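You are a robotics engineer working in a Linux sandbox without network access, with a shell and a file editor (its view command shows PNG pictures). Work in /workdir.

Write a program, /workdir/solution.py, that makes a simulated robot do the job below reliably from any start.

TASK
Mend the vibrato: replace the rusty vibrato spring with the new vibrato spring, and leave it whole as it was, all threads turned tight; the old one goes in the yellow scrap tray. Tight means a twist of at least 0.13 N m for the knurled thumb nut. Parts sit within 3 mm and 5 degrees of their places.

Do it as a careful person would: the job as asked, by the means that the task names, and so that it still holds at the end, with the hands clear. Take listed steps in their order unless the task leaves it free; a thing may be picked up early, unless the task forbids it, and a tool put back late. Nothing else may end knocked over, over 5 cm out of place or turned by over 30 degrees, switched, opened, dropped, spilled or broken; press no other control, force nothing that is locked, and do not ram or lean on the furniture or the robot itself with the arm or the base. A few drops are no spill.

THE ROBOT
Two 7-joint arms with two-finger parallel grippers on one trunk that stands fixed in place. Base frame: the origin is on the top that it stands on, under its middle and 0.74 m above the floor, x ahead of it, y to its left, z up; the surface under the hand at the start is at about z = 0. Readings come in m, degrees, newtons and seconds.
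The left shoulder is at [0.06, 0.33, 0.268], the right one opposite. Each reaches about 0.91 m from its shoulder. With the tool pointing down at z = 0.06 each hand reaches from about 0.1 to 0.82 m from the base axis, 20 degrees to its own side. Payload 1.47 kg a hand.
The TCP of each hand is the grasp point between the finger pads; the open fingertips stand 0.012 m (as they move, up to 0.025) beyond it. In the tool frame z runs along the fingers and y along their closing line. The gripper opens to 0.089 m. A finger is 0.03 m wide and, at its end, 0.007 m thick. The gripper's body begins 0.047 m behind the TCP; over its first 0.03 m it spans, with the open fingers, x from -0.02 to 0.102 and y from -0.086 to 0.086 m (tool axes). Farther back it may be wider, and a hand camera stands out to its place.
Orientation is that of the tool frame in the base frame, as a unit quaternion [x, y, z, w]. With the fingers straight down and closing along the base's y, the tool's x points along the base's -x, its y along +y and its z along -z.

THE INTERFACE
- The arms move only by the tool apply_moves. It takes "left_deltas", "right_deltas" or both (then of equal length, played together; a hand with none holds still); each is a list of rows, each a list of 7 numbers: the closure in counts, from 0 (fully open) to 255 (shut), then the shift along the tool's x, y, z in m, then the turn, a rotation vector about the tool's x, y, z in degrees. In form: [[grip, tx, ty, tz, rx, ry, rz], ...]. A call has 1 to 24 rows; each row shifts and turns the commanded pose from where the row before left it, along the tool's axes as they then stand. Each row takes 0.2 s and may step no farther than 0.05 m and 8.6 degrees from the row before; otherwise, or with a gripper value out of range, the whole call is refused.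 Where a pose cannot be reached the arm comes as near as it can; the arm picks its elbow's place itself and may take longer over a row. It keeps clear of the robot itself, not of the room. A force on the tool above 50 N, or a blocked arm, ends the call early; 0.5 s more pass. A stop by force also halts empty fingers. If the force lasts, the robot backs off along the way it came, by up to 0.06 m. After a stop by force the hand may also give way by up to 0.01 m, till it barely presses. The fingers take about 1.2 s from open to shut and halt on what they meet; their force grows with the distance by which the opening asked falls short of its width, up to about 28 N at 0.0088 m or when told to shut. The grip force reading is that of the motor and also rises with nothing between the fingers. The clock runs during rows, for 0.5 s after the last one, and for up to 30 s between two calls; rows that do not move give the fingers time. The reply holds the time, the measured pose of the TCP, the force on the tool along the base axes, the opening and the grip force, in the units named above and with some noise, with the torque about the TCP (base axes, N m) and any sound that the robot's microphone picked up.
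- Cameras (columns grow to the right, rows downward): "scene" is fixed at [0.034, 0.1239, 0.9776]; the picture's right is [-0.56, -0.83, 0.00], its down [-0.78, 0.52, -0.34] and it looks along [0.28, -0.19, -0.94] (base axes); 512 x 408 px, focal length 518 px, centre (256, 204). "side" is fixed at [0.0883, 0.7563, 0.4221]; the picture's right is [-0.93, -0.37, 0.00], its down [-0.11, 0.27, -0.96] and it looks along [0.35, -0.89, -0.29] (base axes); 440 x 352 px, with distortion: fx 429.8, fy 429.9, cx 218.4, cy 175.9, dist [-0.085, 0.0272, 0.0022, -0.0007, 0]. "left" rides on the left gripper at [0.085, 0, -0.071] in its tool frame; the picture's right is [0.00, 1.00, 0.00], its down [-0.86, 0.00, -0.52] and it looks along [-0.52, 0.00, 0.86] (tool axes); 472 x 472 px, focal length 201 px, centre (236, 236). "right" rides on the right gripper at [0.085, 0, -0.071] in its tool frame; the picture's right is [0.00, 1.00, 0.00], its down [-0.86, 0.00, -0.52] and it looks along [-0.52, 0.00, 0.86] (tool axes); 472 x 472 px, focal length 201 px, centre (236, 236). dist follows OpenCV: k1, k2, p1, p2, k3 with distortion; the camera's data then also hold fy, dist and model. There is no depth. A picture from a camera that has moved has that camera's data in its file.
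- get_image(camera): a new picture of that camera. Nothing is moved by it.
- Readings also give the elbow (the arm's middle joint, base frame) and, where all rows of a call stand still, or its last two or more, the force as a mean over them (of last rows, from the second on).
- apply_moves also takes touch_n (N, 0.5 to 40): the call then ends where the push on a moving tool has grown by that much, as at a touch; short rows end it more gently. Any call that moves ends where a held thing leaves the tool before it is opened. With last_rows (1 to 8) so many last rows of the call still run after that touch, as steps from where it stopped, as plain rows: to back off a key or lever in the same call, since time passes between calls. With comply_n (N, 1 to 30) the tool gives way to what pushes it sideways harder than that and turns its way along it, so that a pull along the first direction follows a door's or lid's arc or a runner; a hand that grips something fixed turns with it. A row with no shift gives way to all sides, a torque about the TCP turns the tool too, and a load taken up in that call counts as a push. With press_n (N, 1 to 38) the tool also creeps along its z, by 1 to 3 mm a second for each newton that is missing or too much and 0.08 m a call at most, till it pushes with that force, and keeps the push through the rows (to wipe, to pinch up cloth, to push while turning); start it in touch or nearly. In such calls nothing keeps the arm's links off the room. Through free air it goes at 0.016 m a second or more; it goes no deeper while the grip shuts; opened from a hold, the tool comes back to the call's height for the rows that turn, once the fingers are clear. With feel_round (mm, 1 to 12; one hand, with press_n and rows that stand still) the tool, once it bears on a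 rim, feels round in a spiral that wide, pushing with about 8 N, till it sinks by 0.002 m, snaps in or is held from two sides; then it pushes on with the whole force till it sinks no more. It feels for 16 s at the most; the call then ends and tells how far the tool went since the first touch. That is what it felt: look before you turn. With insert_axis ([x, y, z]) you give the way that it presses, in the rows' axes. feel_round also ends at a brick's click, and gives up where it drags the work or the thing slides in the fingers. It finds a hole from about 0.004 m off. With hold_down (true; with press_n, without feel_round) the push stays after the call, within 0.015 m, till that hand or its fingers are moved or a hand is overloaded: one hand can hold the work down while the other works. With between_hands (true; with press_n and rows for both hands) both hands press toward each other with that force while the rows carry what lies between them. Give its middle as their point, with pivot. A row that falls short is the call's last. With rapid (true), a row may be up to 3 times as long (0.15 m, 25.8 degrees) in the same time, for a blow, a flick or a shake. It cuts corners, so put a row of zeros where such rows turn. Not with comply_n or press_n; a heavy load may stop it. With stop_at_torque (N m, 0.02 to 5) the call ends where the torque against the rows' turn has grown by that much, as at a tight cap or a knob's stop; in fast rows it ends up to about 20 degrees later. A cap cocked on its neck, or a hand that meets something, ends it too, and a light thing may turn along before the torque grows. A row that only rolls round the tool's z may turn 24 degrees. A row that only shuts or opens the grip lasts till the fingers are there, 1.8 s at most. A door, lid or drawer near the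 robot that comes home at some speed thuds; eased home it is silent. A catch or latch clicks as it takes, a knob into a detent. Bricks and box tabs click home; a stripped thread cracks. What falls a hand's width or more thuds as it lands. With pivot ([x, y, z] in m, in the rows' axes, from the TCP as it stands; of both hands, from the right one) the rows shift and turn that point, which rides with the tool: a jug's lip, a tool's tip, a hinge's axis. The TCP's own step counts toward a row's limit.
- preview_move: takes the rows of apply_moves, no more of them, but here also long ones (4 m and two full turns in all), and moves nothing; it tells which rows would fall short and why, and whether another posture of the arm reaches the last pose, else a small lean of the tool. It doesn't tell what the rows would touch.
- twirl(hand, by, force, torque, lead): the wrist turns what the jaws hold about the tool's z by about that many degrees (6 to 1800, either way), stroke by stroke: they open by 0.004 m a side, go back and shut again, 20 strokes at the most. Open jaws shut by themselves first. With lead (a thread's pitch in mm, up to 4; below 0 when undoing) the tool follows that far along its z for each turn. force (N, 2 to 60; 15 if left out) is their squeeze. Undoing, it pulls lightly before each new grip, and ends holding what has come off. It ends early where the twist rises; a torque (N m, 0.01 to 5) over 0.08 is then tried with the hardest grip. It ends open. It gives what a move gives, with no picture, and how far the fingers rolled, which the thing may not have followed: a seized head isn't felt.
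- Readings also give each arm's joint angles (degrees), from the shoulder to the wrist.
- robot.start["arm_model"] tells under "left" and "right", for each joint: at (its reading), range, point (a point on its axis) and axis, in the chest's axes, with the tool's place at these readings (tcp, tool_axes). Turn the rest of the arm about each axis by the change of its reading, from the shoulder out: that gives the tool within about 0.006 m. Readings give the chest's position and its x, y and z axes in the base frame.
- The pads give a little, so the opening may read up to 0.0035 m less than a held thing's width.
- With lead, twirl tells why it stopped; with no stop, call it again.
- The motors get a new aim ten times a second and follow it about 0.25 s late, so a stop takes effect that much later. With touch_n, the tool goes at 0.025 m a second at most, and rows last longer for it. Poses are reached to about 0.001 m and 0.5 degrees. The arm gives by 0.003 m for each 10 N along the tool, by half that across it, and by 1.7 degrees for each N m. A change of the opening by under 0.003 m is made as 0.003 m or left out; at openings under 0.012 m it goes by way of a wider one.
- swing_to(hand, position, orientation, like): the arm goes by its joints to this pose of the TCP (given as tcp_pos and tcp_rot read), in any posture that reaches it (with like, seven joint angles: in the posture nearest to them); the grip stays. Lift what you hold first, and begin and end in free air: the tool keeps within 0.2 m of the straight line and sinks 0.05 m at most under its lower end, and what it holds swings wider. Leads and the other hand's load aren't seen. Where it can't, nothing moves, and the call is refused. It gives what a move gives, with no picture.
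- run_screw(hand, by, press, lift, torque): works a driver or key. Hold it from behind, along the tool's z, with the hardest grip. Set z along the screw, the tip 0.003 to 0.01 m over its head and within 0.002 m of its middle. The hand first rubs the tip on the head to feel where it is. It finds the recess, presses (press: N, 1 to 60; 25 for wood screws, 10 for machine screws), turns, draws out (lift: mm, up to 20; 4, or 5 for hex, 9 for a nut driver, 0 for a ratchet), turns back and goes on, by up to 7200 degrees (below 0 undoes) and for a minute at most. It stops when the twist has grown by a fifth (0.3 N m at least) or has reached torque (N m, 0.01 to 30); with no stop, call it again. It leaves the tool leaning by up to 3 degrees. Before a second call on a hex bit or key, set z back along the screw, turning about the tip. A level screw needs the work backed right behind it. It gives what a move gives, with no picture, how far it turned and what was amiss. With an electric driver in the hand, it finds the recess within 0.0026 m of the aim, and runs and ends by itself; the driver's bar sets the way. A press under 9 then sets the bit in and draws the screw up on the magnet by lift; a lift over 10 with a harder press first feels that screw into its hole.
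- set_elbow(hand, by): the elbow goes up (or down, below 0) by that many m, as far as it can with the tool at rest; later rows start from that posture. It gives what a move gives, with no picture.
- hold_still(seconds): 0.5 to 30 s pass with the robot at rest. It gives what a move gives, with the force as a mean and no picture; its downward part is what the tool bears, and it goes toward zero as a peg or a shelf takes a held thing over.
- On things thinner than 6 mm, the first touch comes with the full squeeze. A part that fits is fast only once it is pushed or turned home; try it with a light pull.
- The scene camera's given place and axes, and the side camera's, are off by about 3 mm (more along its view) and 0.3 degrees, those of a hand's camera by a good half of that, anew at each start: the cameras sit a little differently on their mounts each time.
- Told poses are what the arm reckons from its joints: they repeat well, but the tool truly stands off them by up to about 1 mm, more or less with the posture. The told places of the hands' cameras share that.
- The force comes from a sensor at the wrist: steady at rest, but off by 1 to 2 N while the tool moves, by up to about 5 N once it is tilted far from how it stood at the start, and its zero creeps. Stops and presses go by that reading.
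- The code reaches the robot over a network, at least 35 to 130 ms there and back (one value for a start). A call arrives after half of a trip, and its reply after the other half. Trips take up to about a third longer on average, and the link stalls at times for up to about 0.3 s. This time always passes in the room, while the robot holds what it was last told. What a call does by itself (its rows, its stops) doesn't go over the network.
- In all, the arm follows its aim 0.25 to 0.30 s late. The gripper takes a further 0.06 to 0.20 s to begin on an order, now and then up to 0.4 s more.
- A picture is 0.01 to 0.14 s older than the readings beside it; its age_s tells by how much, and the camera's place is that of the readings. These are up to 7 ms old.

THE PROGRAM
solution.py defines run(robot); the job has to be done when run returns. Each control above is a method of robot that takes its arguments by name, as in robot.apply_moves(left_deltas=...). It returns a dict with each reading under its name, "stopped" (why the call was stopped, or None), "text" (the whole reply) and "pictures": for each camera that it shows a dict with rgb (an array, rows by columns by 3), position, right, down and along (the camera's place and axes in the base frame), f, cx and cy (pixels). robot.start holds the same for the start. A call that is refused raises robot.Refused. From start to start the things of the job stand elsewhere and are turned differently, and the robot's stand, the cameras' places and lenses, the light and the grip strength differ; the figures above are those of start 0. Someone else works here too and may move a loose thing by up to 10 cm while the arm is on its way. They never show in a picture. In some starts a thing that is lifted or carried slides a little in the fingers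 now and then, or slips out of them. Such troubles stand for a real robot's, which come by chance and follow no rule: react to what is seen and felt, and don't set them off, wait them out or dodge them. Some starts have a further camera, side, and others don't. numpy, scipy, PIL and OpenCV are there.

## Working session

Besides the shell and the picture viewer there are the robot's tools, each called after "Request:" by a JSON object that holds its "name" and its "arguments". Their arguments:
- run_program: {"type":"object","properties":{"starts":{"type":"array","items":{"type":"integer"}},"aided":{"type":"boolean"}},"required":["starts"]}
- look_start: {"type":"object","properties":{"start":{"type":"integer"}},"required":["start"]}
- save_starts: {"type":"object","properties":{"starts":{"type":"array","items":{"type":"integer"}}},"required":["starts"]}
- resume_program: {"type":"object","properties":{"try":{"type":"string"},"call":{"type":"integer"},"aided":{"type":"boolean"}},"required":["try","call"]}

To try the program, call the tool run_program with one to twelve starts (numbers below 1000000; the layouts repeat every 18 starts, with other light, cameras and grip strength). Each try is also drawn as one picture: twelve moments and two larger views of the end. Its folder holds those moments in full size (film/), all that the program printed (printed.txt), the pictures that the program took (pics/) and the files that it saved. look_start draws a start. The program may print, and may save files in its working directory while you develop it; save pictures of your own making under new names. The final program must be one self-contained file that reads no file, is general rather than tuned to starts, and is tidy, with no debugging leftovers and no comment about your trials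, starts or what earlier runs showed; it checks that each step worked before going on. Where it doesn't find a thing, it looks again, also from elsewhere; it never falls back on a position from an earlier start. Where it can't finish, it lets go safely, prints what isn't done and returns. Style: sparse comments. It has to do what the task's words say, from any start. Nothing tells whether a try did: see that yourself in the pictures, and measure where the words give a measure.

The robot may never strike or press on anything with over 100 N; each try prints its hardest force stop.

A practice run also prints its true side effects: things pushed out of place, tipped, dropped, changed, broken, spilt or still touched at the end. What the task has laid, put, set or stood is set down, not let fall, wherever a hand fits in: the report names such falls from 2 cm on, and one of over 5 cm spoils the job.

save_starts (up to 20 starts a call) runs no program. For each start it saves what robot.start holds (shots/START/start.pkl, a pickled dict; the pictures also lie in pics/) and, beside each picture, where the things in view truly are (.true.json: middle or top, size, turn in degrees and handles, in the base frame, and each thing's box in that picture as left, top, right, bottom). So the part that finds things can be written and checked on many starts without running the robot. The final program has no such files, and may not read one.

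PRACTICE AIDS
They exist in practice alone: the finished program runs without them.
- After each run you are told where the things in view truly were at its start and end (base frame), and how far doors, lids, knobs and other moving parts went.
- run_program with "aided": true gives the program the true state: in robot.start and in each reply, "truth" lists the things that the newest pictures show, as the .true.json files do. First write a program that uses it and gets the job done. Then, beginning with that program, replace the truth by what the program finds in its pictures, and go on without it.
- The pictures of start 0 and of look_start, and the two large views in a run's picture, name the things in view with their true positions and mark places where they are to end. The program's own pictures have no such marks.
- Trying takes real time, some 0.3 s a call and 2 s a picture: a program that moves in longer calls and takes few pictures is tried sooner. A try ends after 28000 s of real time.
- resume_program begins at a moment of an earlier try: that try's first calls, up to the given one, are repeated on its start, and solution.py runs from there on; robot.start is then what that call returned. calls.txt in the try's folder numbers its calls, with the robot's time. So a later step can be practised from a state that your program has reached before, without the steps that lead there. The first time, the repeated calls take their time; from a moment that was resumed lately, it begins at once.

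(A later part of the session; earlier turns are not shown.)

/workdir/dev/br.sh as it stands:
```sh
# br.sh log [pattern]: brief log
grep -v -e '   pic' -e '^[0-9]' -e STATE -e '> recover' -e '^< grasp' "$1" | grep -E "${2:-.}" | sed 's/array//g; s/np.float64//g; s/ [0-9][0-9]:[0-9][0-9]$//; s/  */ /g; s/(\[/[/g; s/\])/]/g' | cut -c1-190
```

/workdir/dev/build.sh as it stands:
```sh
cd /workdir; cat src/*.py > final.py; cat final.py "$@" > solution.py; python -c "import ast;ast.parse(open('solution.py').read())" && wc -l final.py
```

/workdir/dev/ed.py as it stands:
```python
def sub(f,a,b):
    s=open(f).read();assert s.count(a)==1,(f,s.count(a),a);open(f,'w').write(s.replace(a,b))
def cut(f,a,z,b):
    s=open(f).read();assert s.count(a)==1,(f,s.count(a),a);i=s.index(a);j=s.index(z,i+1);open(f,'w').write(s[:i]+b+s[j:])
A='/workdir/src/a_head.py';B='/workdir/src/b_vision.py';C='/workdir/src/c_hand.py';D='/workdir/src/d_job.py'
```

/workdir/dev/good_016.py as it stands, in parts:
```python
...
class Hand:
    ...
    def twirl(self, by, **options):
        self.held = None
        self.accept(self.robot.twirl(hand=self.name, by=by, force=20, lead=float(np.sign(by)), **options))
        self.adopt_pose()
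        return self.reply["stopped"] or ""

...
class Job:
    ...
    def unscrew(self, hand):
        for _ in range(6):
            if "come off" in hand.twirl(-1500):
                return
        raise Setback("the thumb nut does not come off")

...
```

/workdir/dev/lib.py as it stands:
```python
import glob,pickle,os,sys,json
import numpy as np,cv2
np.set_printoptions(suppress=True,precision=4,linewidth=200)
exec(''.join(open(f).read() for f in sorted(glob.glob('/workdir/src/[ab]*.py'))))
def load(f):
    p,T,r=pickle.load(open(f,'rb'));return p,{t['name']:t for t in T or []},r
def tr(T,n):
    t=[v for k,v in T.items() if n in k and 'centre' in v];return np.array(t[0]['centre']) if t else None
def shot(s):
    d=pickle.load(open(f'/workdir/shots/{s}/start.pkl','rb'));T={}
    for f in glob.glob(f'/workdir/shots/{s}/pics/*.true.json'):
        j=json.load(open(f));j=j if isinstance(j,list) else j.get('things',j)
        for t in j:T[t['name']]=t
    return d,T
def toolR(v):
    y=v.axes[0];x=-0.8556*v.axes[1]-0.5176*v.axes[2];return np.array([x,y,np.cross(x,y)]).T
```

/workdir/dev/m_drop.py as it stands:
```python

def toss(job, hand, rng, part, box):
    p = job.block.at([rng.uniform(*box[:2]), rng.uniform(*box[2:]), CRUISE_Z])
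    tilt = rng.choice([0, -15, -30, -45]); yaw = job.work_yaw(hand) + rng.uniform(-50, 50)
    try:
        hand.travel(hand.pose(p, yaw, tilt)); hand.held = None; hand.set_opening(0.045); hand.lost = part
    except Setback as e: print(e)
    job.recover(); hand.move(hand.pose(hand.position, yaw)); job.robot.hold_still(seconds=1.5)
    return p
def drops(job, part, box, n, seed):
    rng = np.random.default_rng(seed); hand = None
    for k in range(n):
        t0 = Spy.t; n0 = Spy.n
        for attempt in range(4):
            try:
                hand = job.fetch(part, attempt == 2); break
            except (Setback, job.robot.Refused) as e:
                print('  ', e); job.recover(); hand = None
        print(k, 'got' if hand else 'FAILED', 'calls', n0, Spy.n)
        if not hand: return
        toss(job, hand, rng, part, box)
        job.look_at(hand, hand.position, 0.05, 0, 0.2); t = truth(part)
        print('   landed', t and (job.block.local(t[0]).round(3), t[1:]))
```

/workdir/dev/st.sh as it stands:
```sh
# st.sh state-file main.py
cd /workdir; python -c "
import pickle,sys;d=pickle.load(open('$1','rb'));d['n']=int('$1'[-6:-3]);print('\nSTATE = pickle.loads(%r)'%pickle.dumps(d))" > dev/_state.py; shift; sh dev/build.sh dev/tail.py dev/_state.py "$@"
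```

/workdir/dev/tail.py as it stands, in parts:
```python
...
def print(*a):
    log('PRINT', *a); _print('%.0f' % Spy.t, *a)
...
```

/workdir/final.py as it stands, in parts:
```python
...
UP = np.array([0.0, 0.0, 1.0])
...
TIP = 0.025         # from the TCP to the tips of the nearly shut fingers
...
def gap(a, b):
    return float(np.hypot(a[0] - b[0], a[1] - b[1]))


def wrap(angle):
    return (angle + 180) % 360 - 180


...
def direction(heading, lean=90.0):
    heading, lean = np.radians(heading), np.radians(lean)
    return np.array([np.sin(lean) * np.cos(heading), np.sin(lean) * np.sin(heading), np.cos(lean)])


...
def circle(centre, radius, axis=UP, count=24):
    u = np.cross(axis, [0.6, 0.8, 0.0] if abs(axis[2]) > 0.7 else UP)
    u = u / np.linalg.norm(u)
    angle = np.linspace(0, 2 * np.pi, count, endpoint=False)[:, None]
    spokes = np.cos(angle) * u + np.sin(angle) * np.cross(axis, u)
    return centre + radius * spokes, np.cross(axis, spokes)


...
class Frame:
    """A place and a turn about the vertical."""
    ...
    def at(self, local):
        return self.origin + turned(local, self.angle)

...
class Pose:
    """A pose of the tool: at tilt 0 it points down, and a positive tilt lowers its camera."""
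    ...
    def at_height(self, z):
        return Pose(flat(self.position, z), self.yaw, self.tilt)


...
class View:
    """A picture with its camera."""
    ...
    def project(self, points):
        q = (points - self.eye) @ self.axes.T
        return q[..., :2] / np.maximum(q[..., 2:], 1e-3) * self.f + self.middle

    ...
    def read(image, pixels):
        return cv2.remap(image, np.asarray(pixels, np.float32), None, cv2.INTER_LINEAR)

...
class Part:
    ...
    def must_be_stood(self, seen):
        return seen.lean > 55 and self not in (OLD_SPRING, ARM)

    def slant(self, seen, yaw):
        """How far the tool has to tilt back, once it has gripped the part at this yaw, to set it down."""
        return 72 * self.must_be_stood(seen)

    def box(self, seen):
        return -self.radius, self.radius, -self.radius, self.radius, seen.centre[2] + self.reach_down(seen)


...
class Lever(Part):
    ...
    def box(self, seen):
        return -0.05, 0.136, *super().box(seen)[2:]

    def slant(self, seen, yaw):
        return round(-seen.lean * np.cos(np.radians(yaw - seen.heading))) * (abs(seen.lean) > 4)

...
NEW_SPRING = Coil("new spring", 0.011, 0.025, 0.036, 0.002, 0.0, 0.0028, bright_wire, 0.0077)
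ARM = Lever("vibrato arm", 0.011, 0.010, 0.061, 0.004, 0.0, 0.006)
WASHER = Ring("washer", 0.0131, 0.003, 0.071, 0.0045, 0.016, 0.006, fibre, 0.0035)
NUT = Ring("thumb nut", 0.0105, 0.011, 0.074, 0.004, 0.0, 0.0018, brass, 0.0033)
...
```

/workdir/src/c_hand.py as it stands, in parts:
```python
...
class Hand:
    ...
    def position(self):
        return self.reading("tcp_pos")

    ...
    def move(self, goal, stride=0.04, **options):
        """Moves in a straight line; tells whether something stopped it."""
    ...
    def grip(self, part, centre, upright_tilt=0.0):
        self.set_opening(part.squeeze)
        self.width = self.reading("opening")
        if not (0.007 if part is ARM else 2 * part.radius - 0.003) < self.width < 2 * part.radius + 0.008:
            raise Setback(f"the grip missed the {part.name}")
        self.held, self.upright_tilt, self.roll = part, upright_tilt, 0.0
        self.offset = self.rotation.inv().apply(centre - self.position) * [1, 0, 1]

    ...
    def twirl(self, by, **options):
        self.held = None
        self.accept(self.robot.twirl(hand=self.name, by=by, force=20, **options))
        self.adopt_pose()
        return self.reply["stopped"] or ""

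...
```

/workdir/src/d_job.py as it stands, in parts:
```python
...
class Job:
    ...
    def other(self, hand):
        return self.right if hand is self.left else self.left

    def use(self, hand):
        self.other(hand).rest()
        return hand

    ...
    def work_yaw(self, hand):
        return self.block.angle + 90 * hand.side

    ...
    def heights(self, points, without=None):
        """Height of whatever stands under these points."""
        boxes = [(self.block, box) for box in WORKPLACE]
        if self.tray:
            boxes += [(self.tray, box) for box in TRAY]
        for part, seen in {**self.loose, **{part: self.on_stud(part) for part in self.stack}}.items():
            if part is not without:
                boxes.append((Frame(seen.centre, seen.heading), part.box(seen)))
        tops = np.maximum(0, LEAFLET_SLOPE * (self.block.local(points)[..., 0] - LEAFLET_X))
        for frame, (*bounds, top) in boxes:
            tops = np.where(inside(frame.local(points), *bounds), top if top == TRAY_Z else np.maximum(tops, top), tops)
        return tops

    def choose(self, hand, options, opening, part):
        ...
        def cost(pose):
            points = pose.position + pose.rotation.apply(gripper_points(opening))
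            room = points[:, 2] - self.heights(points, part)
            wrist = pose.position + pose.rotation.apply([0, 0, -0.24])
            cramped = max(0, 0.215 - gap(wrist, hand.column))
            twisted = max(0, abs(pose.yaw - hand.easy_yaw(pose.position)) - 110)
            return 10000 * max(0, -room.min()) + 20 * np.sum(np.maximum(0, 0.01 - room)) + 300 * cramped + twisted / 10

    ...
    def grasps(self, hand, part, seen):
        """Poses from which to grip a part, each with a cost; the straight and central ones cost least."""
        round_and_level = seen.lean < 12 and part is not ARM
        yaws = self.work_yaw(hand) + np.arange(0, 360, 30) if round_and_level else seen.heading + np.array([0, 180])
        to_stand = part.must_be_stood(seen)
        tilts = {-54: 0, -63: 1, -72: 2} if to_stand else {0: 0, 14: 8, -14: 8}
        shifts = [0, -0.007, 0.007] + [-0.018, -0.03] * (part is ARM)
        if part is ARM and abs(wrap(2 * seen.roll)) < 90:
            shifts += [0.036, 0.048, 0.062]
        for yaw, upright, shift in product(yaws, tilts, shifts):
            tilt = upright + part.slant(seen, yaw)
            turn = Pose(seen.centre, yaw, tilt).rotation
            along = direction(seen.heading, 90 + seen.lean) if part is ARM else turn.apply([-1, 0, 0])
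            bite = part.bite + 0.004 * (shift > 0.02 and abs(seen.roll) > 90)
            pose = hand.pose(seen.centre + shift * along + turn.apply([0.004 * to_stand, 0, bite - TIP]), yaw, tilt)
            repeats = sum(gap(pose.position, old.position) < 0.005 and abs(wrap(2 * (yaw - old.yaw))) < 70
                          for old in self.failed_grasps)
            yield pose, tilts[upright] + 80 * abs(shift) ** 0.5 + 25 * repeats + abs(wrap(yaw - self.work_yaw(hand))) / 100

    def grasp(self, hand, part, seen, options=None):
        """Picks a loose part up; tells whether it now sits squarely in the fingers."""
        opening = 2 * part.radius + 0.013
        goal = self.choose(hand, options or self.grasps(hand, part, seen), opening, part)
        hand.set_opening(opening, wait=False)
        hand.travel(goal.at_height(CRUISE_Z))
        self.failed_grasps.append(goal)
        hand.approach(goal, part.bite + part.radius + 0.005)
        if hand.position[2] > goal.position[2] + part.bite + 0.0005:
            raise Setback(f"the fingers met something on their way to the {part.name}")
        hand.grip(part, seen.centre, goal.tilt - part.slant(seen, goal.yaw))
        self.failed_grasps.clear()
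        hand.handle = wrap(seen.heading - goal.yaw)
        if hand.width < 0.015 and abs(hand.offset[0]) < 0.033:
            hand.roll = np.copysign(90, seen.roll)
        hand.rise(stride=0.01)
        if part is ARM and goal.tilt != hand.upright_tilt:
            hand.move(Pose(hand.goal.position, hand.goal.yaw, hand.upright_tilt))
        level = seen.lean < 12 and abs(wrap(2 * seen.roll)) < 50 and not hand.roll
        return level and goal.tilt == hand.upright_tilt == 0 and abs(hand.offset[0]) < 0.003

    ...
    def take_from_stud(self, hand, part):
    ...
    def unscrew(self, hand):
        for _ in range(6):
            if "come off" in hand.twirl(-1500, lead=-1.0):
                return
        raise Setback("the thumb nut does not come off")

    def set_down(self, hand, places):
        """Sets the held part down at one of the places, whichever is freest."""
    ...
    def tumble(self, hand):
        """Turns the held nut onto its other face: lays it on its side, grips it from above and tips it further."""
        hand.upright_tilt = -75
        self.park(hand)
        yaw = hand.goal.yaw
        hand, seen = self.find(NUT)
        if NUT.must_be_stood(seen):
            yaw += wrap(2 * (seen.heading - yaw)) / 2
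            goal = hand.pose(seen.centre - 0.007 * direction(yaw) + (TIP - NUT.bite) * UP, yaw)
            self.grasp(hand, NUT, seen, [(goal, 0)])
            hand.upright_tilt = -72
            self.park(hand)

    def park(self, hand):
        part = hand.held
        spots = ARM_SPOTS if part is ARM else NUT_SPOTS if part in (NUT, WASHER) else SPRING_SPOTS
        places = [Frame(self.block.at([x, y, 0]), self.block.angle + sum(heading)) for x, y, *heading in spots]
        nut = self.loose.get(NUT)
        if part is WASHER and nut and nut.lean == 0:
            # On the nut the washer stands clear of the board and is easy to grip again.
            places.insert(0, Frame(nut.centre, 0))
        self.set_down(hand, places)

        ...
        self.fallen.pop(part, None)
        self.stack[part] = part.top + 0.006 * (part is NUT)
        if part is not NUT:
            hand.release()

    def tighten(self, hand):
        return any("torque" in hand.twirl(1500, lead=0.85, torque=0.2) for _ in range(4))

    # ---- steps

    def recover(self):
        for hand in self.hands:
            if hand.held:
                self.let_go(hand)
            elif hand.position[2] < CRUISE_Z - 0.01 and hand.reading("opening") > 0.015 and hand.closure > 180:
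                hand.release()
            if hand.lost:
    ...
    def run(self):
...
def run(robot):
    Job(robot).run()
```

```bash
cd /workdir && sh dev/br.sh runs/030_start2/log.txt '< inspect|PRINT|tighten|stack_h|seat|Error|tumble|choose' | cut -c1-150; grep twirl runs/030_start2/log.txt | cut -c1-230 | tail -4
```

```text
< inspect S[0.342 0.2055 0.0175] lean 0 head 0.0 q 0.81) ('truth', ([0.344, 0.206, 0.018], 60.0, 0), 'err', [-2. , -0.5, -0.5])
< choose P[0.342 0.2055 0.0385] 90 0) 
> tumble left
< choose P[0.4135 0.1706 0.0262] 90 -75) 
< inspect S[0.408 0.1686 0.0175] lean 0 head 0.0 q 0.84) ('truth', ([0.41 , 0.169, 0.018], -34.0, 180), 'err', [-2. , -0.4, -0.5])
PRINT staged ([0.41 , 0.169, 0.018], -34.0, 180)
< inspect S[0.4081 0.1684 0.0175] lean 0 head 0.0 q 0.82) ('truth', ([0.41 , 0.169, 0.018], -34.0, 180), 'err', [-1.9, -0.6, -0.5])
< choose P[0.4081 0.1684 0.0385] 90 0) 
> seat left 0.1068
< seat -0.0055 
> tumble left
< choose P[0.4134 0.1736 0.0255] 90 -75) 
< inspect S[0.4101 0.1562 0.0234] lean 79 head 88.1 q 0.84) ('truth', ([0.411, 0.156, 0.022], -1.0, 90), 'err', [-0.9, 0.2, 1.4])
< choose P[0.4098 0.1492 0.0444] 88 0) 
< choose P[0.4134 0.1712 0.0344] 90 -72) 
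PRINT Setback: the thumb nut slid past the start of its thread, and has been turned over.
< inspect S[0.412 0.1527 0.0175] lean 0 head 0.0 q 0.81) ('truth', ([0.414, 0.154, 0.018], 36.0, 0), 'err', [-2. , -1.3, -0.5])
< choose P[0.412 0.1527 0.0385] 90 0) 
> seat left 0.1066
< seat -0.0 
> tighten left
< tighten True 
< stack_height 0.0844 
PRINT The vibrato is mended.
248    l 631.4 twirl 0 {'by': 1500} [0.2797, 0.0808, 0.1037] Fz 0.6 op 0.0329 J [52, -14, -4, 154, -1, 39, -160]  ['fingers rolled: 1020.0', 'strokes: 7']
249    l 691.2 twirl 0 {'by': 1500} [0.2802, 0.0815, 0.1014] Fz 0.6 op 0.0329 J [51, -14, -2, 154, 0, 39, -162]  ['fingers rolled: 900.0', 'strokes: 6']
250    l 725.4 twirl 0 {'by': 1500} [0.28, 0.0813, 0.1001] Fz 0.7 op 0.0339 J [31, -14, 17, 154, 7, 39, -22] the twist at the wrist rose to the torque asked for ['fingers rolled: 259.0', 'strokes: 4']
```

```bash
cd /workdir && grep -h "twirl 0" runs/021_start3[67]/log.txt runs/021_start44/log.txt | cut -c1-100; sed -n '/^38[3-9]/p;/^39[0-9]/p' runs/029_start2/log.txt | cut -c1-130; python - <<'E'
exec(open('/workdir/dev/lib.py').read())
for f in sorted(glob.glob('runs/029_start2/*.pkl')):
    n=int(f[-12:-9]) if 'left' in f else 0
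    if 355<n<412:
        T=load(f)[1];print(n,[(k[:6],T[k]['centre'],T[k]['tilt']) for k in T if 'washer' in k or 'nut' in k])
E
```

```text
30    l 118.5 twirl 0 {'by': -1500} [0.2815, 0.0306, 0.1027] Fz -0.1 op 0.0319 J [-14, -16, 68, 145,
31    l 193.0 twirl 0 {'by': -1500} [0.282, 0.031, 0.1047] Fz 0.4 op 0.0319 J [-11, -15, 65, 146, 22
32    l 224.3 twirl 0 {'by': -1500} [0.2819, 0.0309, 0.1098] Fz -0.3 op 0.0207 J [-24, -31, 76, 144,
240    l 606.7 twirl 0 {'by': 1500} [0.282, 0.0298, 0.1027] Fz 0.5 op 0.0336 J [35, -7, 17, 147, 3, 
241    l 668.6 twirl 0 {'by': 1500} [0.2818, 0.0306, 0.0997] Fz 0.3 op 0.0333 J [38, -6, 14, 147, 3,
242    l 712.3 twirl 0 {'by': 1500} [0.2815, 0.0306, 0.0995] Fz 0.2 op 0.0319 J [28, -7, 24, 147, 5,
29    l 125.5 twirl 0 {'by': -1500} [0.2316, 0.031, 0.1032] Fz -0.1 op 0.0319 J [-2, -25, 64, 151, 3
30    l 198.5 twirl 0 {'by': -1500} [0.2312, 0.0308, 0.1053] Fz -0.2 op 0.0319 J [-2, -26, 64, 150, 
31    l 229.0 twirl 0 {'by': -1500} [0.231, 0.032, 0.1106] Fz -0.4 op 0.0209 J [-6, -31, 67, 149, 38
190    l 547.6 twirl 0 {'by': 1500} [0.2313, 0.0297, 0.1036] Fz 0.1 op 0.0319 J [51, -12, 9, 152, 2,
191    l 607.1 twirl 0 {'by': 1500} [0.2315, 0.0306, 0.1014] Fz -0.1 op 0.0319 J [53, -11, 6, 152, 2
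192    l 640.5 twirl 0 {'by': 1500} [0.232, 0.03, 0.0995] Fz 0.1 op 0.0319 J [32, -12, 28, 152, 10, 
30    l 115.3 twirl 0 {'by': -1500} [0.2819, 0.08, 0.1033] Fz 0.0 op 0.0319 J [-10, -26, 60, 152, 31
31    l 188.5 twirl 0 {'by': -1500} [0.281, 0.0809, 0.1061] Fz 0.1 op 0.0319 J [-8, -25, 58, 152, 31
32    l 218.9 twirl 0 {'by': -1500} [0.2816, 0.0802, 0.1118] Fz -0.3 op 0.0208 J [-12, -29, 61, 151,
192    l 525.0 twirl 0 {'by': 1500} [0.2805, 0.079, 0.1024] Fz 0.0 op 0.0319 J [46, -13, 2, 154, 0, 
193    l 585.0 twirl 0 {'by': 1500} [0.2815, 0.0796, 0.1001] Fz -0.2 op 0.0319 J [48, -13, 0, 154, 0
194    l 618.3 twirl 0 {'by': 1500} [0.2814, 0.0796, 0.0997] Fz -0.1 op 0.0319 J [27, -14, 21, 154, 
383    l 1116.8 apply 2  [0.2776, 0.0773, 0.1318] Fz 0.8 op 0.0136 J [31, -19, 18, 152, 8, 45, -46]  
384    l 1118.1 apply 1  [0.2777, 0.0773, 0.1318] Fz 0.8 op 0.0886 J [31, -19, 18, 152, 8, 45, -46]  
385    pic 385_left
386    l 1119.8 apply 1  [0.2777, 0.0773, 0.1317] Fz 0.8 op 0.0325 J [31, -19, 18, 152, 8, 45, -46]  
387    l 1121.1 apply 4 {'touch_n': 3} [0.2778, 0.0779, 0.116] Fz 0.7 op 0.0325 J [31, -17, 18, 153, 7, 42, -46]  
388    l 1123.5 apply 9 {'touch_n': 3.0} [0.2774, 0.078, 0.0997] Fz 0.8 op 0.0325 J [30, -14, 19, 154, 7, 39, -46]  
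389    l 1133.2 twirl 0 {'by': -1500} [0.279, 0.0782, 0.1052] Fz 0.4 op 0.0213 J [-12, -29, 63, 152, 35, 47, 172] it has come off 
390    l 1134.0 apply 1  [0.279, 0.0781, 0.1051] Fz 0.4 op 0.0213 J [-12, -29, 63, 152, 35, 47, 172]  
391    l 1135.6 apply 5  [0.279, 0.0781, 0.132] Fz 0.5 op 0.0213 J [-12, -35, 60, 150, 37, 55, 169]  
393    l 1141.0 apply 24  [0.3897, 0.1379, 0.132] Fz 0.5 op 0.0213 J [6, -9, 23, 143, 5, 45, -22]  
394    l 1142.6 apply 5  [0.4131, 0.1497, 0.1325] Fz 0.8 op 0.0213 J [8, -6, 18, 140, 2, 45, -65]  
395    l 1146.6 apply 17 {'touch_n': 3} [0.4131, 0.1501, 0.0504] Fz 0.5 op 0.0213 J [8, 6, 18, 144, -3, 30, -60]  
396    l 1148.6 apply 16 {'touch_n': 3.0} [0.4135, 0.1499, 0.0407] Fz 1.1 op 0.0213 J [8, 7, 18, 144, -4, 28, -59] stopped in row 
397    l 1149.8 apply 1  [0.4123, 0.1503, 0.0407] Fz 0.8 op 0.0333 J [8, 7, 18, 144, -4, 28, -59]  
398    l 1151.4 apply 5  [0.4124, 0.1505, 0.1326] Fz 0.5 op 0.0333 J [8, -6, 18, 140, 3, 45, -65]  
399    l 1152.3 apply 2  [0.3721, 0.1946, 0.1322] Fz 0.8 op 0.078 J [8, -17, 15, 151, 6, 45, -71]  
356 [('fibre ', [0.28, 0.08, 0.073], 0), ('knurle', [0.414, 0.152, 0.018], 180)]
358 [('fibre ', [0.28, 0.08, 0.073], 0), ('knurle', [0.414, 0.152, 0.018], 180)]
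366 [('fibre ', [0.28, 0.08, 0.073], 0), ('knurle', [0.279, 0.079, 0.109], 180)]
379 [('fibre ', [0.279, 0.078, 0.073], 0), ('knurle', [0.279, 0.078, 0.08], 180)]
385 [('fibre ', [0.279, 0.078, 0.073], 0), ('knurle', [0.279, 0.078, 0.08], 180)]
400 [('fibre ', [0.413, 0.15, 0.014], 0), ('knurle', [0.413, 0.15, 0.021], 180)]
402 [('fibre ', [0.413, 0.15, 0.014], 0), ('knurle', [0.413, 0.15, 0.021], 180)]
404 [('fibre ', [0.413, 0.15, 0.014], 0), ('knurle', [0.413, 0.15, 0.021], 180)]
```

```bash
cd /workdir && python - <<'E'
exec(open('dev/ed.py').read())
cut(D,"    def tighten(self, hand):","    # ---- steps",'''    def tighten(self, hand):
        above_washer = WASHER.top + TIP + 0.0045
        for _ in range(4):
            if "torque" in hand.twirl(1500, torque=0.2):
                return True
            hand.move(hand.goal.at_height(max(hand.position[2], above_washer)))
        return False

''')
sub(D,'hand.twirl(-1500, lead=-1.0)','hand.twirl(-1500)')
sub(C,"force=20, **options","force=20, lead=float(np.sign(by)), **options")
E
cat > dev/m1.py <<'E'
def main(job):
    rng = np.random.default_rng(5)
    job.take_from_stud(job.use(job.left), WASHER); job.park(job.left)
    job.stack[WASHER] = WASHER.top; job.loose.pop(WASHER)
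    print('washer secretly off')
    job.loose[NUT] = job.loose[NUT]
    job.run()
E
cat > dev/m1.py <<'E'
def main(job):
    hand = job.use(job.left)
    job.take_from_stud(hand, WASHER)
    job.set_down(hand, [Frame(job.block.at([0.135, -0.072, 0]), 0)])
    job.stack[WASHER] = WASHER.top; job.loose.pop(WASHER); job.fallen.clear()
    print('washer secretly off')
    job.run()
E
sh dev/st.sh runs/016_start2/state_170.st dev/m1.py
```

```text
1352 final.py
```

Request:
{"name": "resume_program", "arguments": {"try": "016_start2", "call": 170, "aided": true}}

```text
start 2: the program ran to its end; ended at 1275 s after 139 calls; force stops 0; side effects: none; picture: runs/031_start2/film.png
truly, at the start (base frame, m): new vibrato spring middle [0.296, -0.081, 0.025], turned -116.0 degrees; vibrato arm middle [0.282, 0.123, 0.066], turned -90.0 degrees; fibre washer middle [0.282, 0.08, 0.072], turned -90.0 degrees; knurled thumb nut middle [0.282, 0.08, 0.079], turned -90.0 degrees; rusty vibrato spring middle [0.282, 0.08, 0.048], turned -90.0 degrees; scrap tray top [0.303, -0.155, 0.016], turned -90.0 degrees; vibrato leaflet middle [0.623, 0.118, 0.133], turned -91.0 degrees; yellow scrap tray middle [0.303, -0.155, 0.024], turned -90.0 degrees; vibrato tailpiece middle [0.318, 0.08, 0.048], turned -90.0 degrees; grey work board middle [0.333, 0.09, 0.012], turned -90.0 degrees
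truly, at the end (base frame, m): new vibrato spring middle [0.281, 0.082, 0.048], turned -117.0 degrees; vibrato arm middle [0.281, 0.125, 0.066], turned -91.0 degrees; fibre washer middle [0.28, 0.082, 0.072], turned -91.0 degrees; knurled thumb nut middle [0.28, 0.081, 0.079], turned -158.0 degrees; rusty vibrato spring middle [0.301, -0.152, 0.029], turned -90.0 degrees; scrap tray top [0.301, -0.154, 0.016], turned -90.0 degrees; polishing cloth middle [0.196, -0.48, 0.018], its own corners [[0.13, -0.416, 0.001], [0.102, -0.496, 0.023], [0.252, -0.476, 0.001], [0.221, -0.374, 0.001]], 25% lying open; yellow scrap tray middle [0.301, -0.154, 0.024], turned -90.0 degrees; folded red t-shirt middle [0.172, -0.742, 0.029], turned -89.0 degrees; folded red t-shirt middle [0.179, -0.739, 0.009], turned -91.0 degrees
480 washer secretly off
738 Setback: the thumb nut is not home.
1275 The vibrato is mended.
```

```bash
cd /workdir && sh dev/br.sh runs/031_start2/log.txt '< inspect|PRINT|tighten|stack_h|seat|Error|tumble|choose' | cut -c1-150; grep twirl runs/031_start2/log.txt | cut -c1-100 | tail -12
```

```text
< choose P[0.4136 0.0083 0.0348] 90 0) 
PRINT washer secretly off
< inspect S[0.342 0.2054 0.0175] lean 0 head 0.0 q 0.81) ('truth', ([0.344, 0.206, 0.018], 60.0, 0), 'err', [-2. , -0.6, -0.5])
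< choose P[0.342 0.2054 0.0385] 90 0) 
> seat left 0.1072
< seat -0.0 
> tighten left
< tighten True 
< stack_height 0.0816 
PRINT Setback: the thumb nut is not home.
< choose P[0.413 0.1521 0.0395] 90 0) 
< stack_height 0.0706 
< inspect None ('truth', ([0.414, 0.01 , 0.014], -90.0, 0), 'err', None)
< inspect S[0.414 0.0111 0.0135] lean 0 head 0.0 q 0.88) ('truth', ([0.414, 0.01 , 0.014], -90.0, 0), 'err', [ 0. , 1.1, -0.5])
< choose P[0.414 0.0111 0.034 ] -90 0) 
> seat right 0.0963
< seat -0.0001 
< stack_height 0.0736 
< inspect S[0.4118 0.152 0.0175] lean 0 head 0.0 q 0.81) ('truth', ([0.413, 0.153, 0.018], -126.0, 0), 'err', [-1.2, -1. , -0.5])
< choose P[0.4118 0.152 0.0385] 90 0) 
> seat left 0.1064
< seat -0.0 
> tighten left
< tighten True 
< stack_height 0.0845 
PRINT The vibrato is mended.
201    l 562.3 twirl 0 {'by': 1500} [0.2799, 0.0807, 0.1046] Fz 0.3 op 0.0325 J [49, -14, 0, 154, 0,
203    l 622.9 twirl 0 {'by': 1500} [0.2793, 0.0803, 0.1017] Fz 0.5 op 0.0325 J [48, -13, 0, 153, 0,
205    l 684.6 twirl 0 {'by': 1500} [0.2798, 0.0801, 0.0993] Fz 0.8 op 0.0318 J [48, -13, 0, 154, 0,
207    l 729.6 twirl 0 {'by': 1500} [0.2798, 0.0805, 0.1017] Fz 0.7 op 0.0329 J [25, -14, 23, 153, 9
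220    l 818.5 twirl 0 {'by': -1500} [0.2799, 0.0813, 0.1005] Fz 0.4 op 0.0325 J [-9, -25, 60, 153, 
221    l 890.1 twirl 0 {'by': -1500} [0.2804, 0.0817, 0.1034] Fz 0.4 op 0.0325 J [-7, -25, 57, 153, 
222    l 962.7 twirl 0 {'by': -1500} [0.2793, 0.082, 0.1054] Fz 0.3 op 0.0318 J [-7, -27, 58, 153, 3
223    l 1005.7 twirl 0 {'by': -1500} [0.2789, 0.0823, 0.1121] Fz 0.3 op 0.0206 J [-12, -32, 62, 152
296    l 1168.8 twirl 0 {'by': 1500} [0.279, 0.0809, 0.1043] Fz 1.0 op 0.0325 J [48, -14, 0, 154, 0,
298    l 1229.4 twirl 0 {'by': 1500} [0.2792, 0.0803, 0.1011] Fz 0.8 op 0.0318 J [48, -13, 0, 154, 0
300    l 1263.9 twirl 0 {'by': 1500} [0.28, 0.0808, 0.1028] Fz 0.8 op 0.0329 J [29, -14, 19, 154, 8,
```

```bash
cd /workdir && cat > dev/m1.py <<'E'
def main(job):
    drops(job, NEW_SPRING, (-0.04, 0.07, -0.14, 0.0), 9, 3)
E
sh dev/st.sh runs/016_start2/state_091.st dev/m_drop.py dev/m1.py
```

```text
1352 final.py
```

Request:
{"name": "resume_program", "arguments": {"try": "016_start2", "call": 91, "aided": true}}

```text
start 2: the program ran to its end; ended at 413 s after 136 calls; force stops 0; side effects: none; picture: runs/032_start2/film.png
truly, at the start (base frame, m): new vibrato spring middle [0.296, -0.081, 0.025], turned -116.0 degrees; vibrato arm middle [0.282, 0.123, 0.066], turned -90.0 degrees; fibre washer middle [0.282, 0.08, 0.072], turned -90.0 degrees; knurled thumb nut middle [0.282, 0.08, 0.079], turned -90.0 degrees; rusty vibrato spring middle [0.282, 0.08, 0.048], turned -90.0 degrees; scrap tray top [0.303, -0.155, 0.016], turned -90.0 degrees; vibrato leaflet middle [0.623, 0.118, 0.133], turned -91.0 degrees; yellow scrap tray middle [0.303, -0.155, 0.024], turned -90.0 degrees; vibrato tailpiece middle [0.318, 0.08, 0.048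], turned -90.0 degrees; grey work board middle [0.333, 0.09, 0.012], turned -90.0 degrees
truly, at the end (base frame, m): new vibrato spring middle [0.097, 0.24, 0.011], turned 112.0 degrees; vibrato arm middle [0.39, 0.279, 0.017], turned -90.0 degrees; fibre washer middle [0.346, 0.205, 0.025], turned -89.0 degrees; knurled thumb nut middle [0.345, 0.205, 0.018], turned 60.0 degrees; rusty vibrato spring middle [0.302, -0.153, 0.029], turned -90.0 degrees; scrap tray top [0.303, -0.155, 0.016], turned -90.0 degrees; yellow scrap tray middle [0.303, -0.155, 0.024], turned -90.0 degrees; vibrato tailpiece middle [0.317, 0.08, 0.048], turned -90.0 degrees; grey work board middle [0.333, 0.09, 0.012], turned -90.0 degrees
340 0 got calls 91 104
346    landed (array([-0.033, -0.108,  0.025]), (-103.0, 0))
360 1 got calls 110 122
370    landed (array([-0.185,  0.16 ,  0.011]), (112.0, 90))
375    the right hand has no way to get at the new spring
378    the right hand has no way to get at the new spring
396    the left hand has no way to get at the new spring
411    the right hand has no way to get at the new spring
411 2 FAILED calls 128 227
```

```bash
cd /workdir && grep -n "preview" runs/032_start2/log.txt | cut -c1-170 | awk 'NR%6==1' | head -12; python - <<'E'
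exec(open('/workdir/dev/lib.py').read())
F=sorted(glob.glob('runs/032_start2/*.pkl'));print([f[-13:-4] for f in F])
ims=[]
for f in ['runs/027_start2/107_left.pkl',F[-1],F[-3]]:
    p=load(f)[0];v=View(p);im=cv2.resize(p['rgb'][:,:,::-1],None,fx=1.2,fy=1.2)
    for r,z,c in((0.05,0.01,(0,0,255)),(0.07,0.01,(0,255,255)),(0.05,0.1,(255,0,0))):
        for u in v.project(circle(np.array([0.06,0.33,z]),r,UP,40)[0]): cv2.circle(im,tuple((u*1.2).astype(int).tolist()),1,c,-1)
    ims.append(im[:566,:566])
cv2.imwrite('v.png',np.hstack(ims))
E
```

```text
63:137    preview right hand would fall short: row 2, 3 (row 2: the arm would meet the robot's body; short by 0.056 m and 18.0 degrees; no clear pos
69:143    preview right hand would fall short: row 2, 3 (row 2: the arm would meet the robot's body; short by 0.047 m and 10.0 degrees; no clear pos
75:149    preview right hand would fall short: row 3, 4, 5, 6, 7 (row 3: the arm would meet the robot's body; short by 0.004 m and 19.0 degrees; no 
90:159    preview right hand would fall short: row 2, 3 (row 2: the arm would meet the robot's body; short by 0.056 m and 8.0 degrees; no clear post
96:165    preview right hand would fall short: row 3, 4, 5, 6, 7 (row 3: the arm would meet the robot's body; short by 0.005 m and 19.0 degrees; no 
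102:171    preview right hand would fall short: row 3, 4, 5, 6, 7 (row 3: the arm would meet the robot's body; short by 0.005 m and 21.0 degrees; no 
126:190    preview left hand would fall short: row 2, 3 (row 2: the arm would meet the robot's body; short by 0.06 m and 18.0 degrees; no clear postu
132:196    preview left hand would fall short: row 3, 4, 5, 6, 7 (row 3: the arm would meet the robot's body; short by 0.003 m and 10.0 degrees; no c
153:212    preview right hand would fall short: row 2, 3 (row 2: the arm would meet the robot's body; short by 0.067 m and 20.0 degrees; no clear pos
159:218    preview right hand would fall short: row 2, 3 (row 2: the arm would meet the robot's body; short by 0.056 m and 13.0 degrees; no clear pos
165:224    preview right hand would fall short: row 3, 4, 5, 6, 7 (row 3: the arm would meet the robot's body; short by 0.006 m and 20.0 degrees; no 
['094_scene', '096_right', '098_right', '110_right', '112_right', '114_right', '116_right', '128_right', '130_right', '132_right', '134_right', '136_right', '154_right', '156_right', '/179_left', '/181_left', '/183_left', '/185_left', '207_right', '209_right', '211_right']
```

View /workdir/v.png

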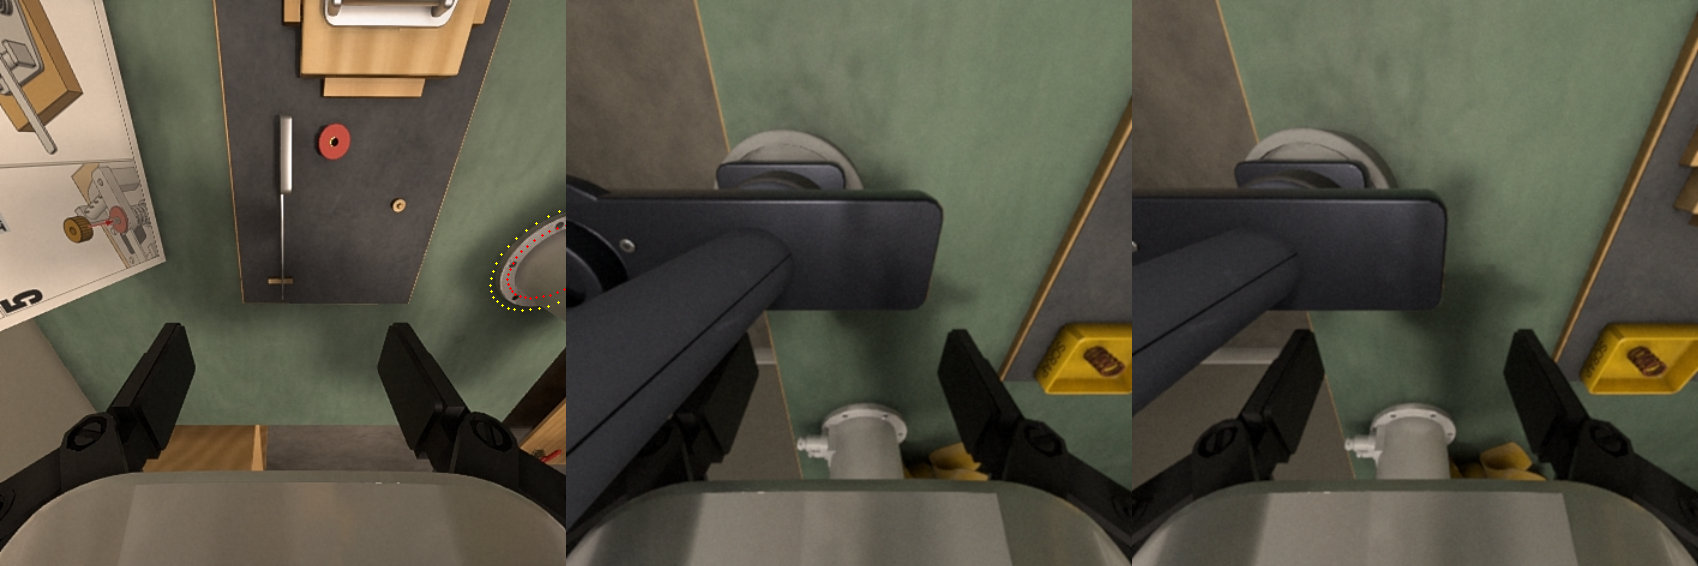

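```bash
cd /workdir && python - <<'E'
exec(open('dev/ed.py').read())
cut(B,"    def slant(self, seen, yaw):\n        \"\"\"How far","    def box(self, seen):\n        return -self.radius",'''    def pitch(self, seen, yaw):
        """The tilt of the tool, at this yaw, that matches the part's slope."""
        return 0

''')
sub(B,"    def slant(self, seen, yaw):","    def pitch(self, seen, yaw):")
cut(D,"        round_and_level = seen.lean","    def grasp(self",'''        yaws = {seen.heading: 0, seen.heading + 180: 0}
        if part is not ARM and seen.lean < 12:
            yaws = dict.fromkeys(self.work_yaw(hand) + np.arange(0, 360, 30), 0)
        elif part.height > 0.02 and seen.lean > 55:
            yaws.update({seen.heading + 90: 30, seen.heading - 90: 30})
        to_stand = part.must_be_stood(seen)
        tilts = {-28: 35, -42: 40, **({18: 0, 9: 1, 0: 2, -14: 30} if to_stand else {0: 0, 14: 8, -14: 8})}
        shifts = [0, -0.007, 0.007] + [-0.018, -0.03] * (part is ARM)
        if part is ARM and abs(wrap(2 * seen.roll)) < 90:
            shifts += [0.036, 0.048, 0.062]
        for yaw, lean, shift in product(yaws, tilts, shifts):
            tilt = lean + part.pitch(seen, yaw)
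            turn = Pose(seen.centre, yaw, tilt).rotation
            along = direction(seen.heading, 90 + seen.lean) if part is ARM else turn.apply([-1, 0, 0])
            bite = part.bite + 0.004 * (shift > 0.02 and abs(seen.roll) > 90)
            pose = hand.pose(seen.centre + shift * along + turn.apply([0.004 * to_stand, 0, bite - TIP]), yaw, tilt)
            repeats = sum(gap(pose.position, old.position) < 0.005 and abs(wrap(2 * (yaw - old.yaw))) < 70
                          for old in self.failed_grasps)
            askew = abs(wrap(yaw - self.work_yaw(hand))) / 100
            yield pose, yaws[yaw] + tilts[lean] + 80 * abs(shift) ** 0.5 + 25 * repeats + askew

''')
sub(D,"        hand.grip(part, seen.centre, goal.tilt - part.slant(seen, goal.yaw))\n",'''        stand_up = part.must_be_stood(seen) and goal.tilt >= 0 and abs(wrap(2 * (goal.yaw - seen.heading))) < 90
        hand.grip(part, seen.centre, goal.tilt - part.pitch(seen, goal.yaw) - 72 * stand_up)
''')
cut(D,"        if NUT.must_be_stood(seen):\n            yaw +=","    def park(self",'''        if NUT.must_be_stood(seen):
            self.grasp(hand, NUT, seen, [(pose, cost) for pose, cost in self.grasps(hand, NUT, seen)
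                                         if abs(wrap(pose.yaw - yaw)) < 90])
            self.park(hand)

''')
sub(D,"            cramped = max(0, 0.215 - gap(wrist, hand.column))\n","            cramped = max(0, 0.215 - gap(wrist, hand.column)) + 3 * max(0, 0.17 - gap(wrist, self.other(hand).column))\n")
sub(D,"        for frame, (*bounds, top) in boxes:\n","        boxes += [(Frame(hand.column, 0), (-0.05, 0.05, -0.05, 0.05, 0.3)) for hand in self.hands]\n        for frame, (*bounds, top) in boxes:\n")
E
sh dev/st.sh runs/016_start2/state_091.st dev/m_drop.py dev/m1.py
```

```text
1356 final.py
```

Request:
{"name": "resume_program", "arguments": {"try": "016_start2", "call": 91, "aided": true}}

```text
start 2: the program ran to its end; ended at 910 s after 373 calls; force stops 0; side effects: none; picture: runs/033_start2/film.png
truly, at the start (base frame, m): new vibrato spring middle [0.296, -0.081, 0.025], turned -116.0 degrees; vibrato arm middle [0.282, 0.123, 0.066], turned -90.0 degrees; fibre washer middle [0.282, 0.08, 0.072], turned -90.0 degrees; knurled thumb nut middle [0.282, 0.08, 0.079], turned -90.0 degrees; rusty vibrato spring middle [0.282, 0.08, 0.048], turned -90.0 degrees; scrap tray top [0.303, -0.155, 0.016], turned -90.0 degrees; vibrato leaflet middle [0.623, 0.118, 0.133], turned -91.0 degrees; yellow scrap tray middle [0.303, -0.155, 0.024], turned -90.0 degrees; vibrato tailpiece middle [0.318, 0.08, 0.048], turned -90.0 degrees; grey work board middle [0.333, 0.09, 0.012], turned -90.0 degrees
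truly, at the end (base frame, m): new vibrato spring middle [0.183, 0.097, 0.011], turned -120.0 degrees; vibrato arm middle [0.39, 0.279, 0.017], turned -90.0 degrees; fibre washer middle [0.346, 0.205, 0.025], turned -89.0 degrees; knurled thumb nut middle [0.345, 0.205, 0.018], turned 60.0 degrees; rusty vibrato spring middle [0.302, -0.153, 0.029], turned -90.0 degrees; scrap tray top [0.303, -0.155, 0.016], turned -90.0 degrees; vibrato tailpiece middle [0.317, 0.08, 0.048], turned -90.0 degrees; grey work board middle [0.333, 0.09, 0.012], turned -90.0 degrees; yellow scrap tray middle [0.303, -0.155, 0.024], turned -90.0 degrees; vibrato leaflet middle [0.623, 0.118, 0.133], turned -91.0 degrees
341 0 got calls 91 104
347    landed (array([-0.031, -0.109,  0.025]), (-89.0, 0))
362 1 got calls 110 122
371    landed (array([-0.168, -0.145,  0.011]), (-123.0, 90))
421 2 got calls 128 160
428    landed (array([-0.1  , -0.042,  0.011]), (-90.0, 90))
488 3 got calls 166 197
495    landed (array([ 0.016, -0.107,  0.023]), (0.0, 90))
545 4 got calls 203 232
555    landed (array([ 0.041, -0.004,  0.045]), (-165.0, 90))
642 5 got calls 238 286
650    landed (array([ 0.083, -0.13 ,  0.025]), (-48.0, 180))
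666 6 got calls 292 304
674    landed (array([ 0.001, -0.38 ,  0.011]), (-154.0, 90))
824 7 got calls 310 408
832    landed (array([-0.019, -0.178,  0.023]), (-97.0, 90))
902 8 got calls 414 458
910    landed (array([-0.099,  0.017,  0.011]), (-120.0, 90))
```

```bash
cd /workdir && ls runs | tail -3 && sh dev/br.sh runs/033_start2/log.txt 'PRINT|< inspect' | sed -n '20,50p' | cut -c1-150; grep -n "def grasps" -A28 src/d_job.py | head -40
```

```text
031_start2
032_start2
033_start2
< inspect S[ 0.4159 -0.0478 0.023 ] lean 90 head -1.9 q 0.74) ('truth', ([ 0.412, -0.049, 0.023], 90.0, 90), 'err', [3.9, 1.2, 0. ])
< inspect S[ 0.4123 -0.0513 0.0245] lean 0 head 0.0 q 0.82) ('truth', ([ 0.412, -0.053, 0.025], -134.0, 0), 'err', [ 0.3, 1.7, -0.5])
PRINT 5 got calls 238 286
PRINT landed ([ 0.083, -0.13 , 0.025], (-48.0, 180))
< inspect S[ 0.3654 -0.0478 0.0245] lean 0 head 0.0 q 0.84) ('truth', ([ 0.365, -0.049, 0.025], -48.0, 180), 'err', [ 0.4, 1.2, -0.5])
PRINT 6 got calls 292 304
PRINT landed ([ 0.001, -0.38 , 0.011], (-154.0, 90))
< inspect None ('truth', ([ 0.284, -0.299, 0.011], -154.0, 90), 'err', None)
< inspect None ('truth', ([ 0.284, -0.299, 0.011], -154.0, 90), 'err', None)
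< inspect None ('truth', ([ 0.284, -0.299, 0.011], -154.0, 90), 'err', None)
< inspect None ('truth', ([ 0.284, -0.299, 0.011], -154.0, 90), 'err', None)
< inspect None ('truth', ([ 0.284, -0.299, 0.011], -154.0, 90), 'err', None)
< inspect S[ 0.2852 -0.3001 0.011 ] lean 90 head 15.0 q 0.67) ('truth', ([ 0.284, -0.299, 0.011], -154.0, 90), 'err', [ 1.2, -1.1, 0. ])
< inspect S[ 0.4184 -0.0398 0.023 ] lean 90 head 176.2 q 0.76) ('truth', ([ 0.414, -0.041, 0.023], -90.0, 90), 'err', [4.4, 1.2, 0. ])
< inspect S[ 0.4127 -0.0547 0.0245] lean 0 head 0.0 q 0.81) ('truth', ([ 0.412, -0.056, 0.025], 15.0, 180), 'err', [ 0.7, 1.3, -0.5])
PRINT 7 got calls 310 408
PRINT landed ([-0.019, -0.178, 0.023], (-97.0, 90))
< inspect S[ 0.264 -0.0975 0.023 ] lean 90 head 0.0 q 0.88) ('truth', ([ 0.263, -0.097, 0.023], -97.0, 90), 'err', [ 1. , -0.5, 0. ])
< inspect S[ 0.4135 -0.0481 0.023 ] lean 90 head -172.5 q 0.90) ('truth', ([ 0.412, -0.05 , 0.023], -90.0, 90), 'err', [1.5, 1.9, 0. ])
< inspect S[ 0.4129 -0.0525 0.0245] lean 0 head 0.0 q 0.83) ('truth', ([ 0.413, -0.054, 0.025], -15.0, 0), 'err', [-0.1, 1.5, -0.5])
PRINT 8 got calls 414 458
PRINT landed ([-0.099, 0.017, 0.011], (-120.0, 90))
230:    def grasps(self, hand, part, seen):
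231-        """Poses from which to grip a part, each with a cost; the straight and central ones cost least."""
232-        yaws = {seen.heading: 0, seen.heading + 180: 0}
233-        if part is not ARM and seen.lean < 12:
234-            yaws = dict.fromkeys(self.work_yaw(hand) + np.arange(0, 360, 30), 0)
235-        elif part.height > 0.02 and seen.lean > 55:
236-            yaws.update({seen.heading + 90: 30, seen.heading - 90: 30})
237-        to_stand = part.must_be_stood(seen)
238-        tilts = {-28: 35, -42: 40, **({18: 0, 9: 1, 0: 2, -14: 30} if to_stand else {0: 0, 14: 8, -14: 8})}
239-        shifts = [0, -0.007, 0.007] + [-0.018, -0.03] * (part is ARM)
240-        if part is ARM and abs(wrap(2 * seen.roll)) < 90:
241-            shifts += [0.036, 0.048, 0.062]
242-        for yaw, lean, shift in product(yaws, tilts, shifts):
243-            tilt = lean + part.pitch(seen, yaw)
244-            turn = Pose(seen.centre, yaw, tilt).rotation
245-            along = direction(seen.heading, 90 + seen.lean) if part is ARM else turn.apply([-1, 0, 0])
246-            bite = part.bite + 0.004 * (shift > 0.02 and abs(seen.roll) > 90)
247-            pose = hand.pose(seen.centre + shift * along + turn.apply([0.004 * to_stand, 0, bite - TIP]), yaw, tilt)
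248-            repeats = sum(gap(pose.position, old.position) < 0.005 and abs(wrap(2 * (yaw - old.yaw))) < 70
249-                          for old in self.failed_grasps)
250-            askew = abs(wrap(yaw - self.work_yaw(hand))) / 100
251-            yield pose, yaws[yaw] + tilts[lean] + 80 * abs(shift) ** 0.5 + 25 * repeats + askew
252-
253-    def grasp(self, hand, part, seen, options=None):
254-        """Picks a loose part up; tells whether it now sits squarely in the fingers."""
255-        opening = 2 * part.radius + 0.013
256-        goal = self.choose(hand, options or self.grasps(hand, part, seen), opening, part)
257-        hand.set_opening(opening, wait=False)
258-        hand.travel(goal.at_height(CRUISE_Z))
```

```bash
cd /workdir && sh dev/br.sh runs/033_start2/log.txt 'PRINT|< inspect S|choose' | cut -c1-75 | sed -n '7,62p'
```

```text
PRINT 1 got calls 110 122
PRINT landed ([-0.168, -0.145, 0.011], (-123.0, 90))
< inspect S[ 0.1153 -0.0617 0.011 ] lean 90 head 150.0 q 0.73) ('truth', ([
< choose P[ 0.1248 -0.0672 0.0316] -210 18) 
< choose P[ 0.4124 -0.0656 0.0448] -90 -54) 
< inspect S[ 0.4125 -0.0529 0.0245] lean 0 head 0.0 q 0.82) ('truth', ([ 0.
< choose P[ 0.4125 -0.0529 0.0475] -90 0) 
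PRINT 2 got calls 128 160
PRINT landed ([-0.1 , -0.042, 0.011], (-90.0, 90))
< inspect S[0.1809 0.0363 0.011 ] lean 90 head 1.9 q 0.98) ('truth', ([0.18
< choose P[0.17 0.0359 0.0316] 2 18) 
< choose P[ 0.4123 -0.0318 0.0445] 90 -54) 
< inspect S[ 0.413 -0.0443 0.0245] lean 0 head 0.0 q 0.82) ('truth', ([ 0.4
< choose P[ 0.413 -0.0443 0.0475] -90 0) 
PRINT 3 got calls 166 197
PRINT landed ([ 0.016, -0.107, 0.023], (0.0, 90))
< inspect S[ 0.3 -0.0248 0.023 ] lean 90 head 93.8 q 0.97) ('truth', ([ 0.2
< choose P[ 0.3007 -0.0357 0.0436] -266 18) 
< choose P[ 0.4124 -0.0644 0.0442] -90 -54) 
< inspect S[ 0.4126 -0.0538 0.0245] lean 0 head 0.0 q 0.82) ('truth', ([ 0.
< choose P[ 0.4126 -0.0538 0.0475] -90 0) 
PRINT 4 got calls 203 232
PRINT landed ([ 0.041, -0.004, 0.045], (-165.0, 90))
< inspect S[0.3211 0.0786 0.045 ] lean 90 head 106.9 q 0.95) ('truth', ([0.
< choose P[0.3316 0.0818 0.068 ] 197 0) 
< choose P[ 0.4124 -0.0593 0.0467] 90 0) 
< inspect S[ 0.4159 -0.0478 0.023 ] lean 90 head -1.9 q 0.74) ('truth', ([ 
< choose P[ 0.4268 -0.0481 0.0436] -182 18) 
< choose P[ 0.4124 -0.0648 0.044 ] -90 -54) 
< inspect S[ 0.4123 -0.0513 0.0245] lean 0 head 0.0 q 0.82) ('truth', ([ 0.
< choose P[ 0.4123 -0.0513 0.0475] -90 0) 
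PRINT 5 got calls 238 286
PRINT landed ([ 0.083, -0.13 , 0.025], (-48.0, 180))
< inspect S[ 0.3654 -0.0478 0.0245] lean 0 head 0.0 q 0.84) ('truth', ([ 0.
< choose P[ 0.3654 -0.0478 0.0475] -90 0) 
PRINT 6 got calls 292 304
PRINT landed ([ 0.001, -0.38 , 0.011], (-154.0, 90))
< inspect S[ 0.2852 -0.3001 0.011 ] lean 90 head 15.0 q 0.67) ('truth', ([ 
< choose P[ 0.2957 -0.2972 0.0316] -165 18) 
< choose P[ 0.4124 -0.0658 0.0442] -90 -54) 
< inspect S[ 0.4184 -0.0398 0.023 ] lean 90 head 176.2 q 0.76) ('truth', ([
< choose P[ 0.4293 -0.0405 0.0436] -184 18) 
< choose P[ 0.4124 -0.0655 0.0431] -90 -54) 
< inspect S[ 0.4127 -0.0547 0.0245] lean 0 head 0.0 q 0.81) ('truth', ([ 0.
< choose P[ 0.4127 -0.0547 0.0475] -90 0) 
PRINT 7 got calls 310 408
PRINT landed ([-0.019, -0.178, 0.023], (-97.0, 90))
< inspect S[ 0.264 -0.0975 0.023 ] lean 90 head 0.0 q 0.88) ('truth', ([ 0.
< choose P[ 0.264 -0.0866 0.0436] -90 18) 
< choose P[ 0.4123 -0.039 0.0447] -90 18) 
< inspect S[ 0.4135 -0.0481 0.023 ] lean 90 head -172.5 q 0.90) ('truth', (
< choose P[ 0.4243 -0.0467 0.0436] -173 18) 
< choose P[ 0.4124 -0.0647 0.0446] -90 -54) 
< inspect S[ 0.4129 -0.0525 0.0245] lean 0 head 0.0 q 0.83) ('truth', ([ 0.
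< choose P[ 0.4129 -0.0525 0.0475] -90 0) 
PRINT 8 got calls 414 458
```

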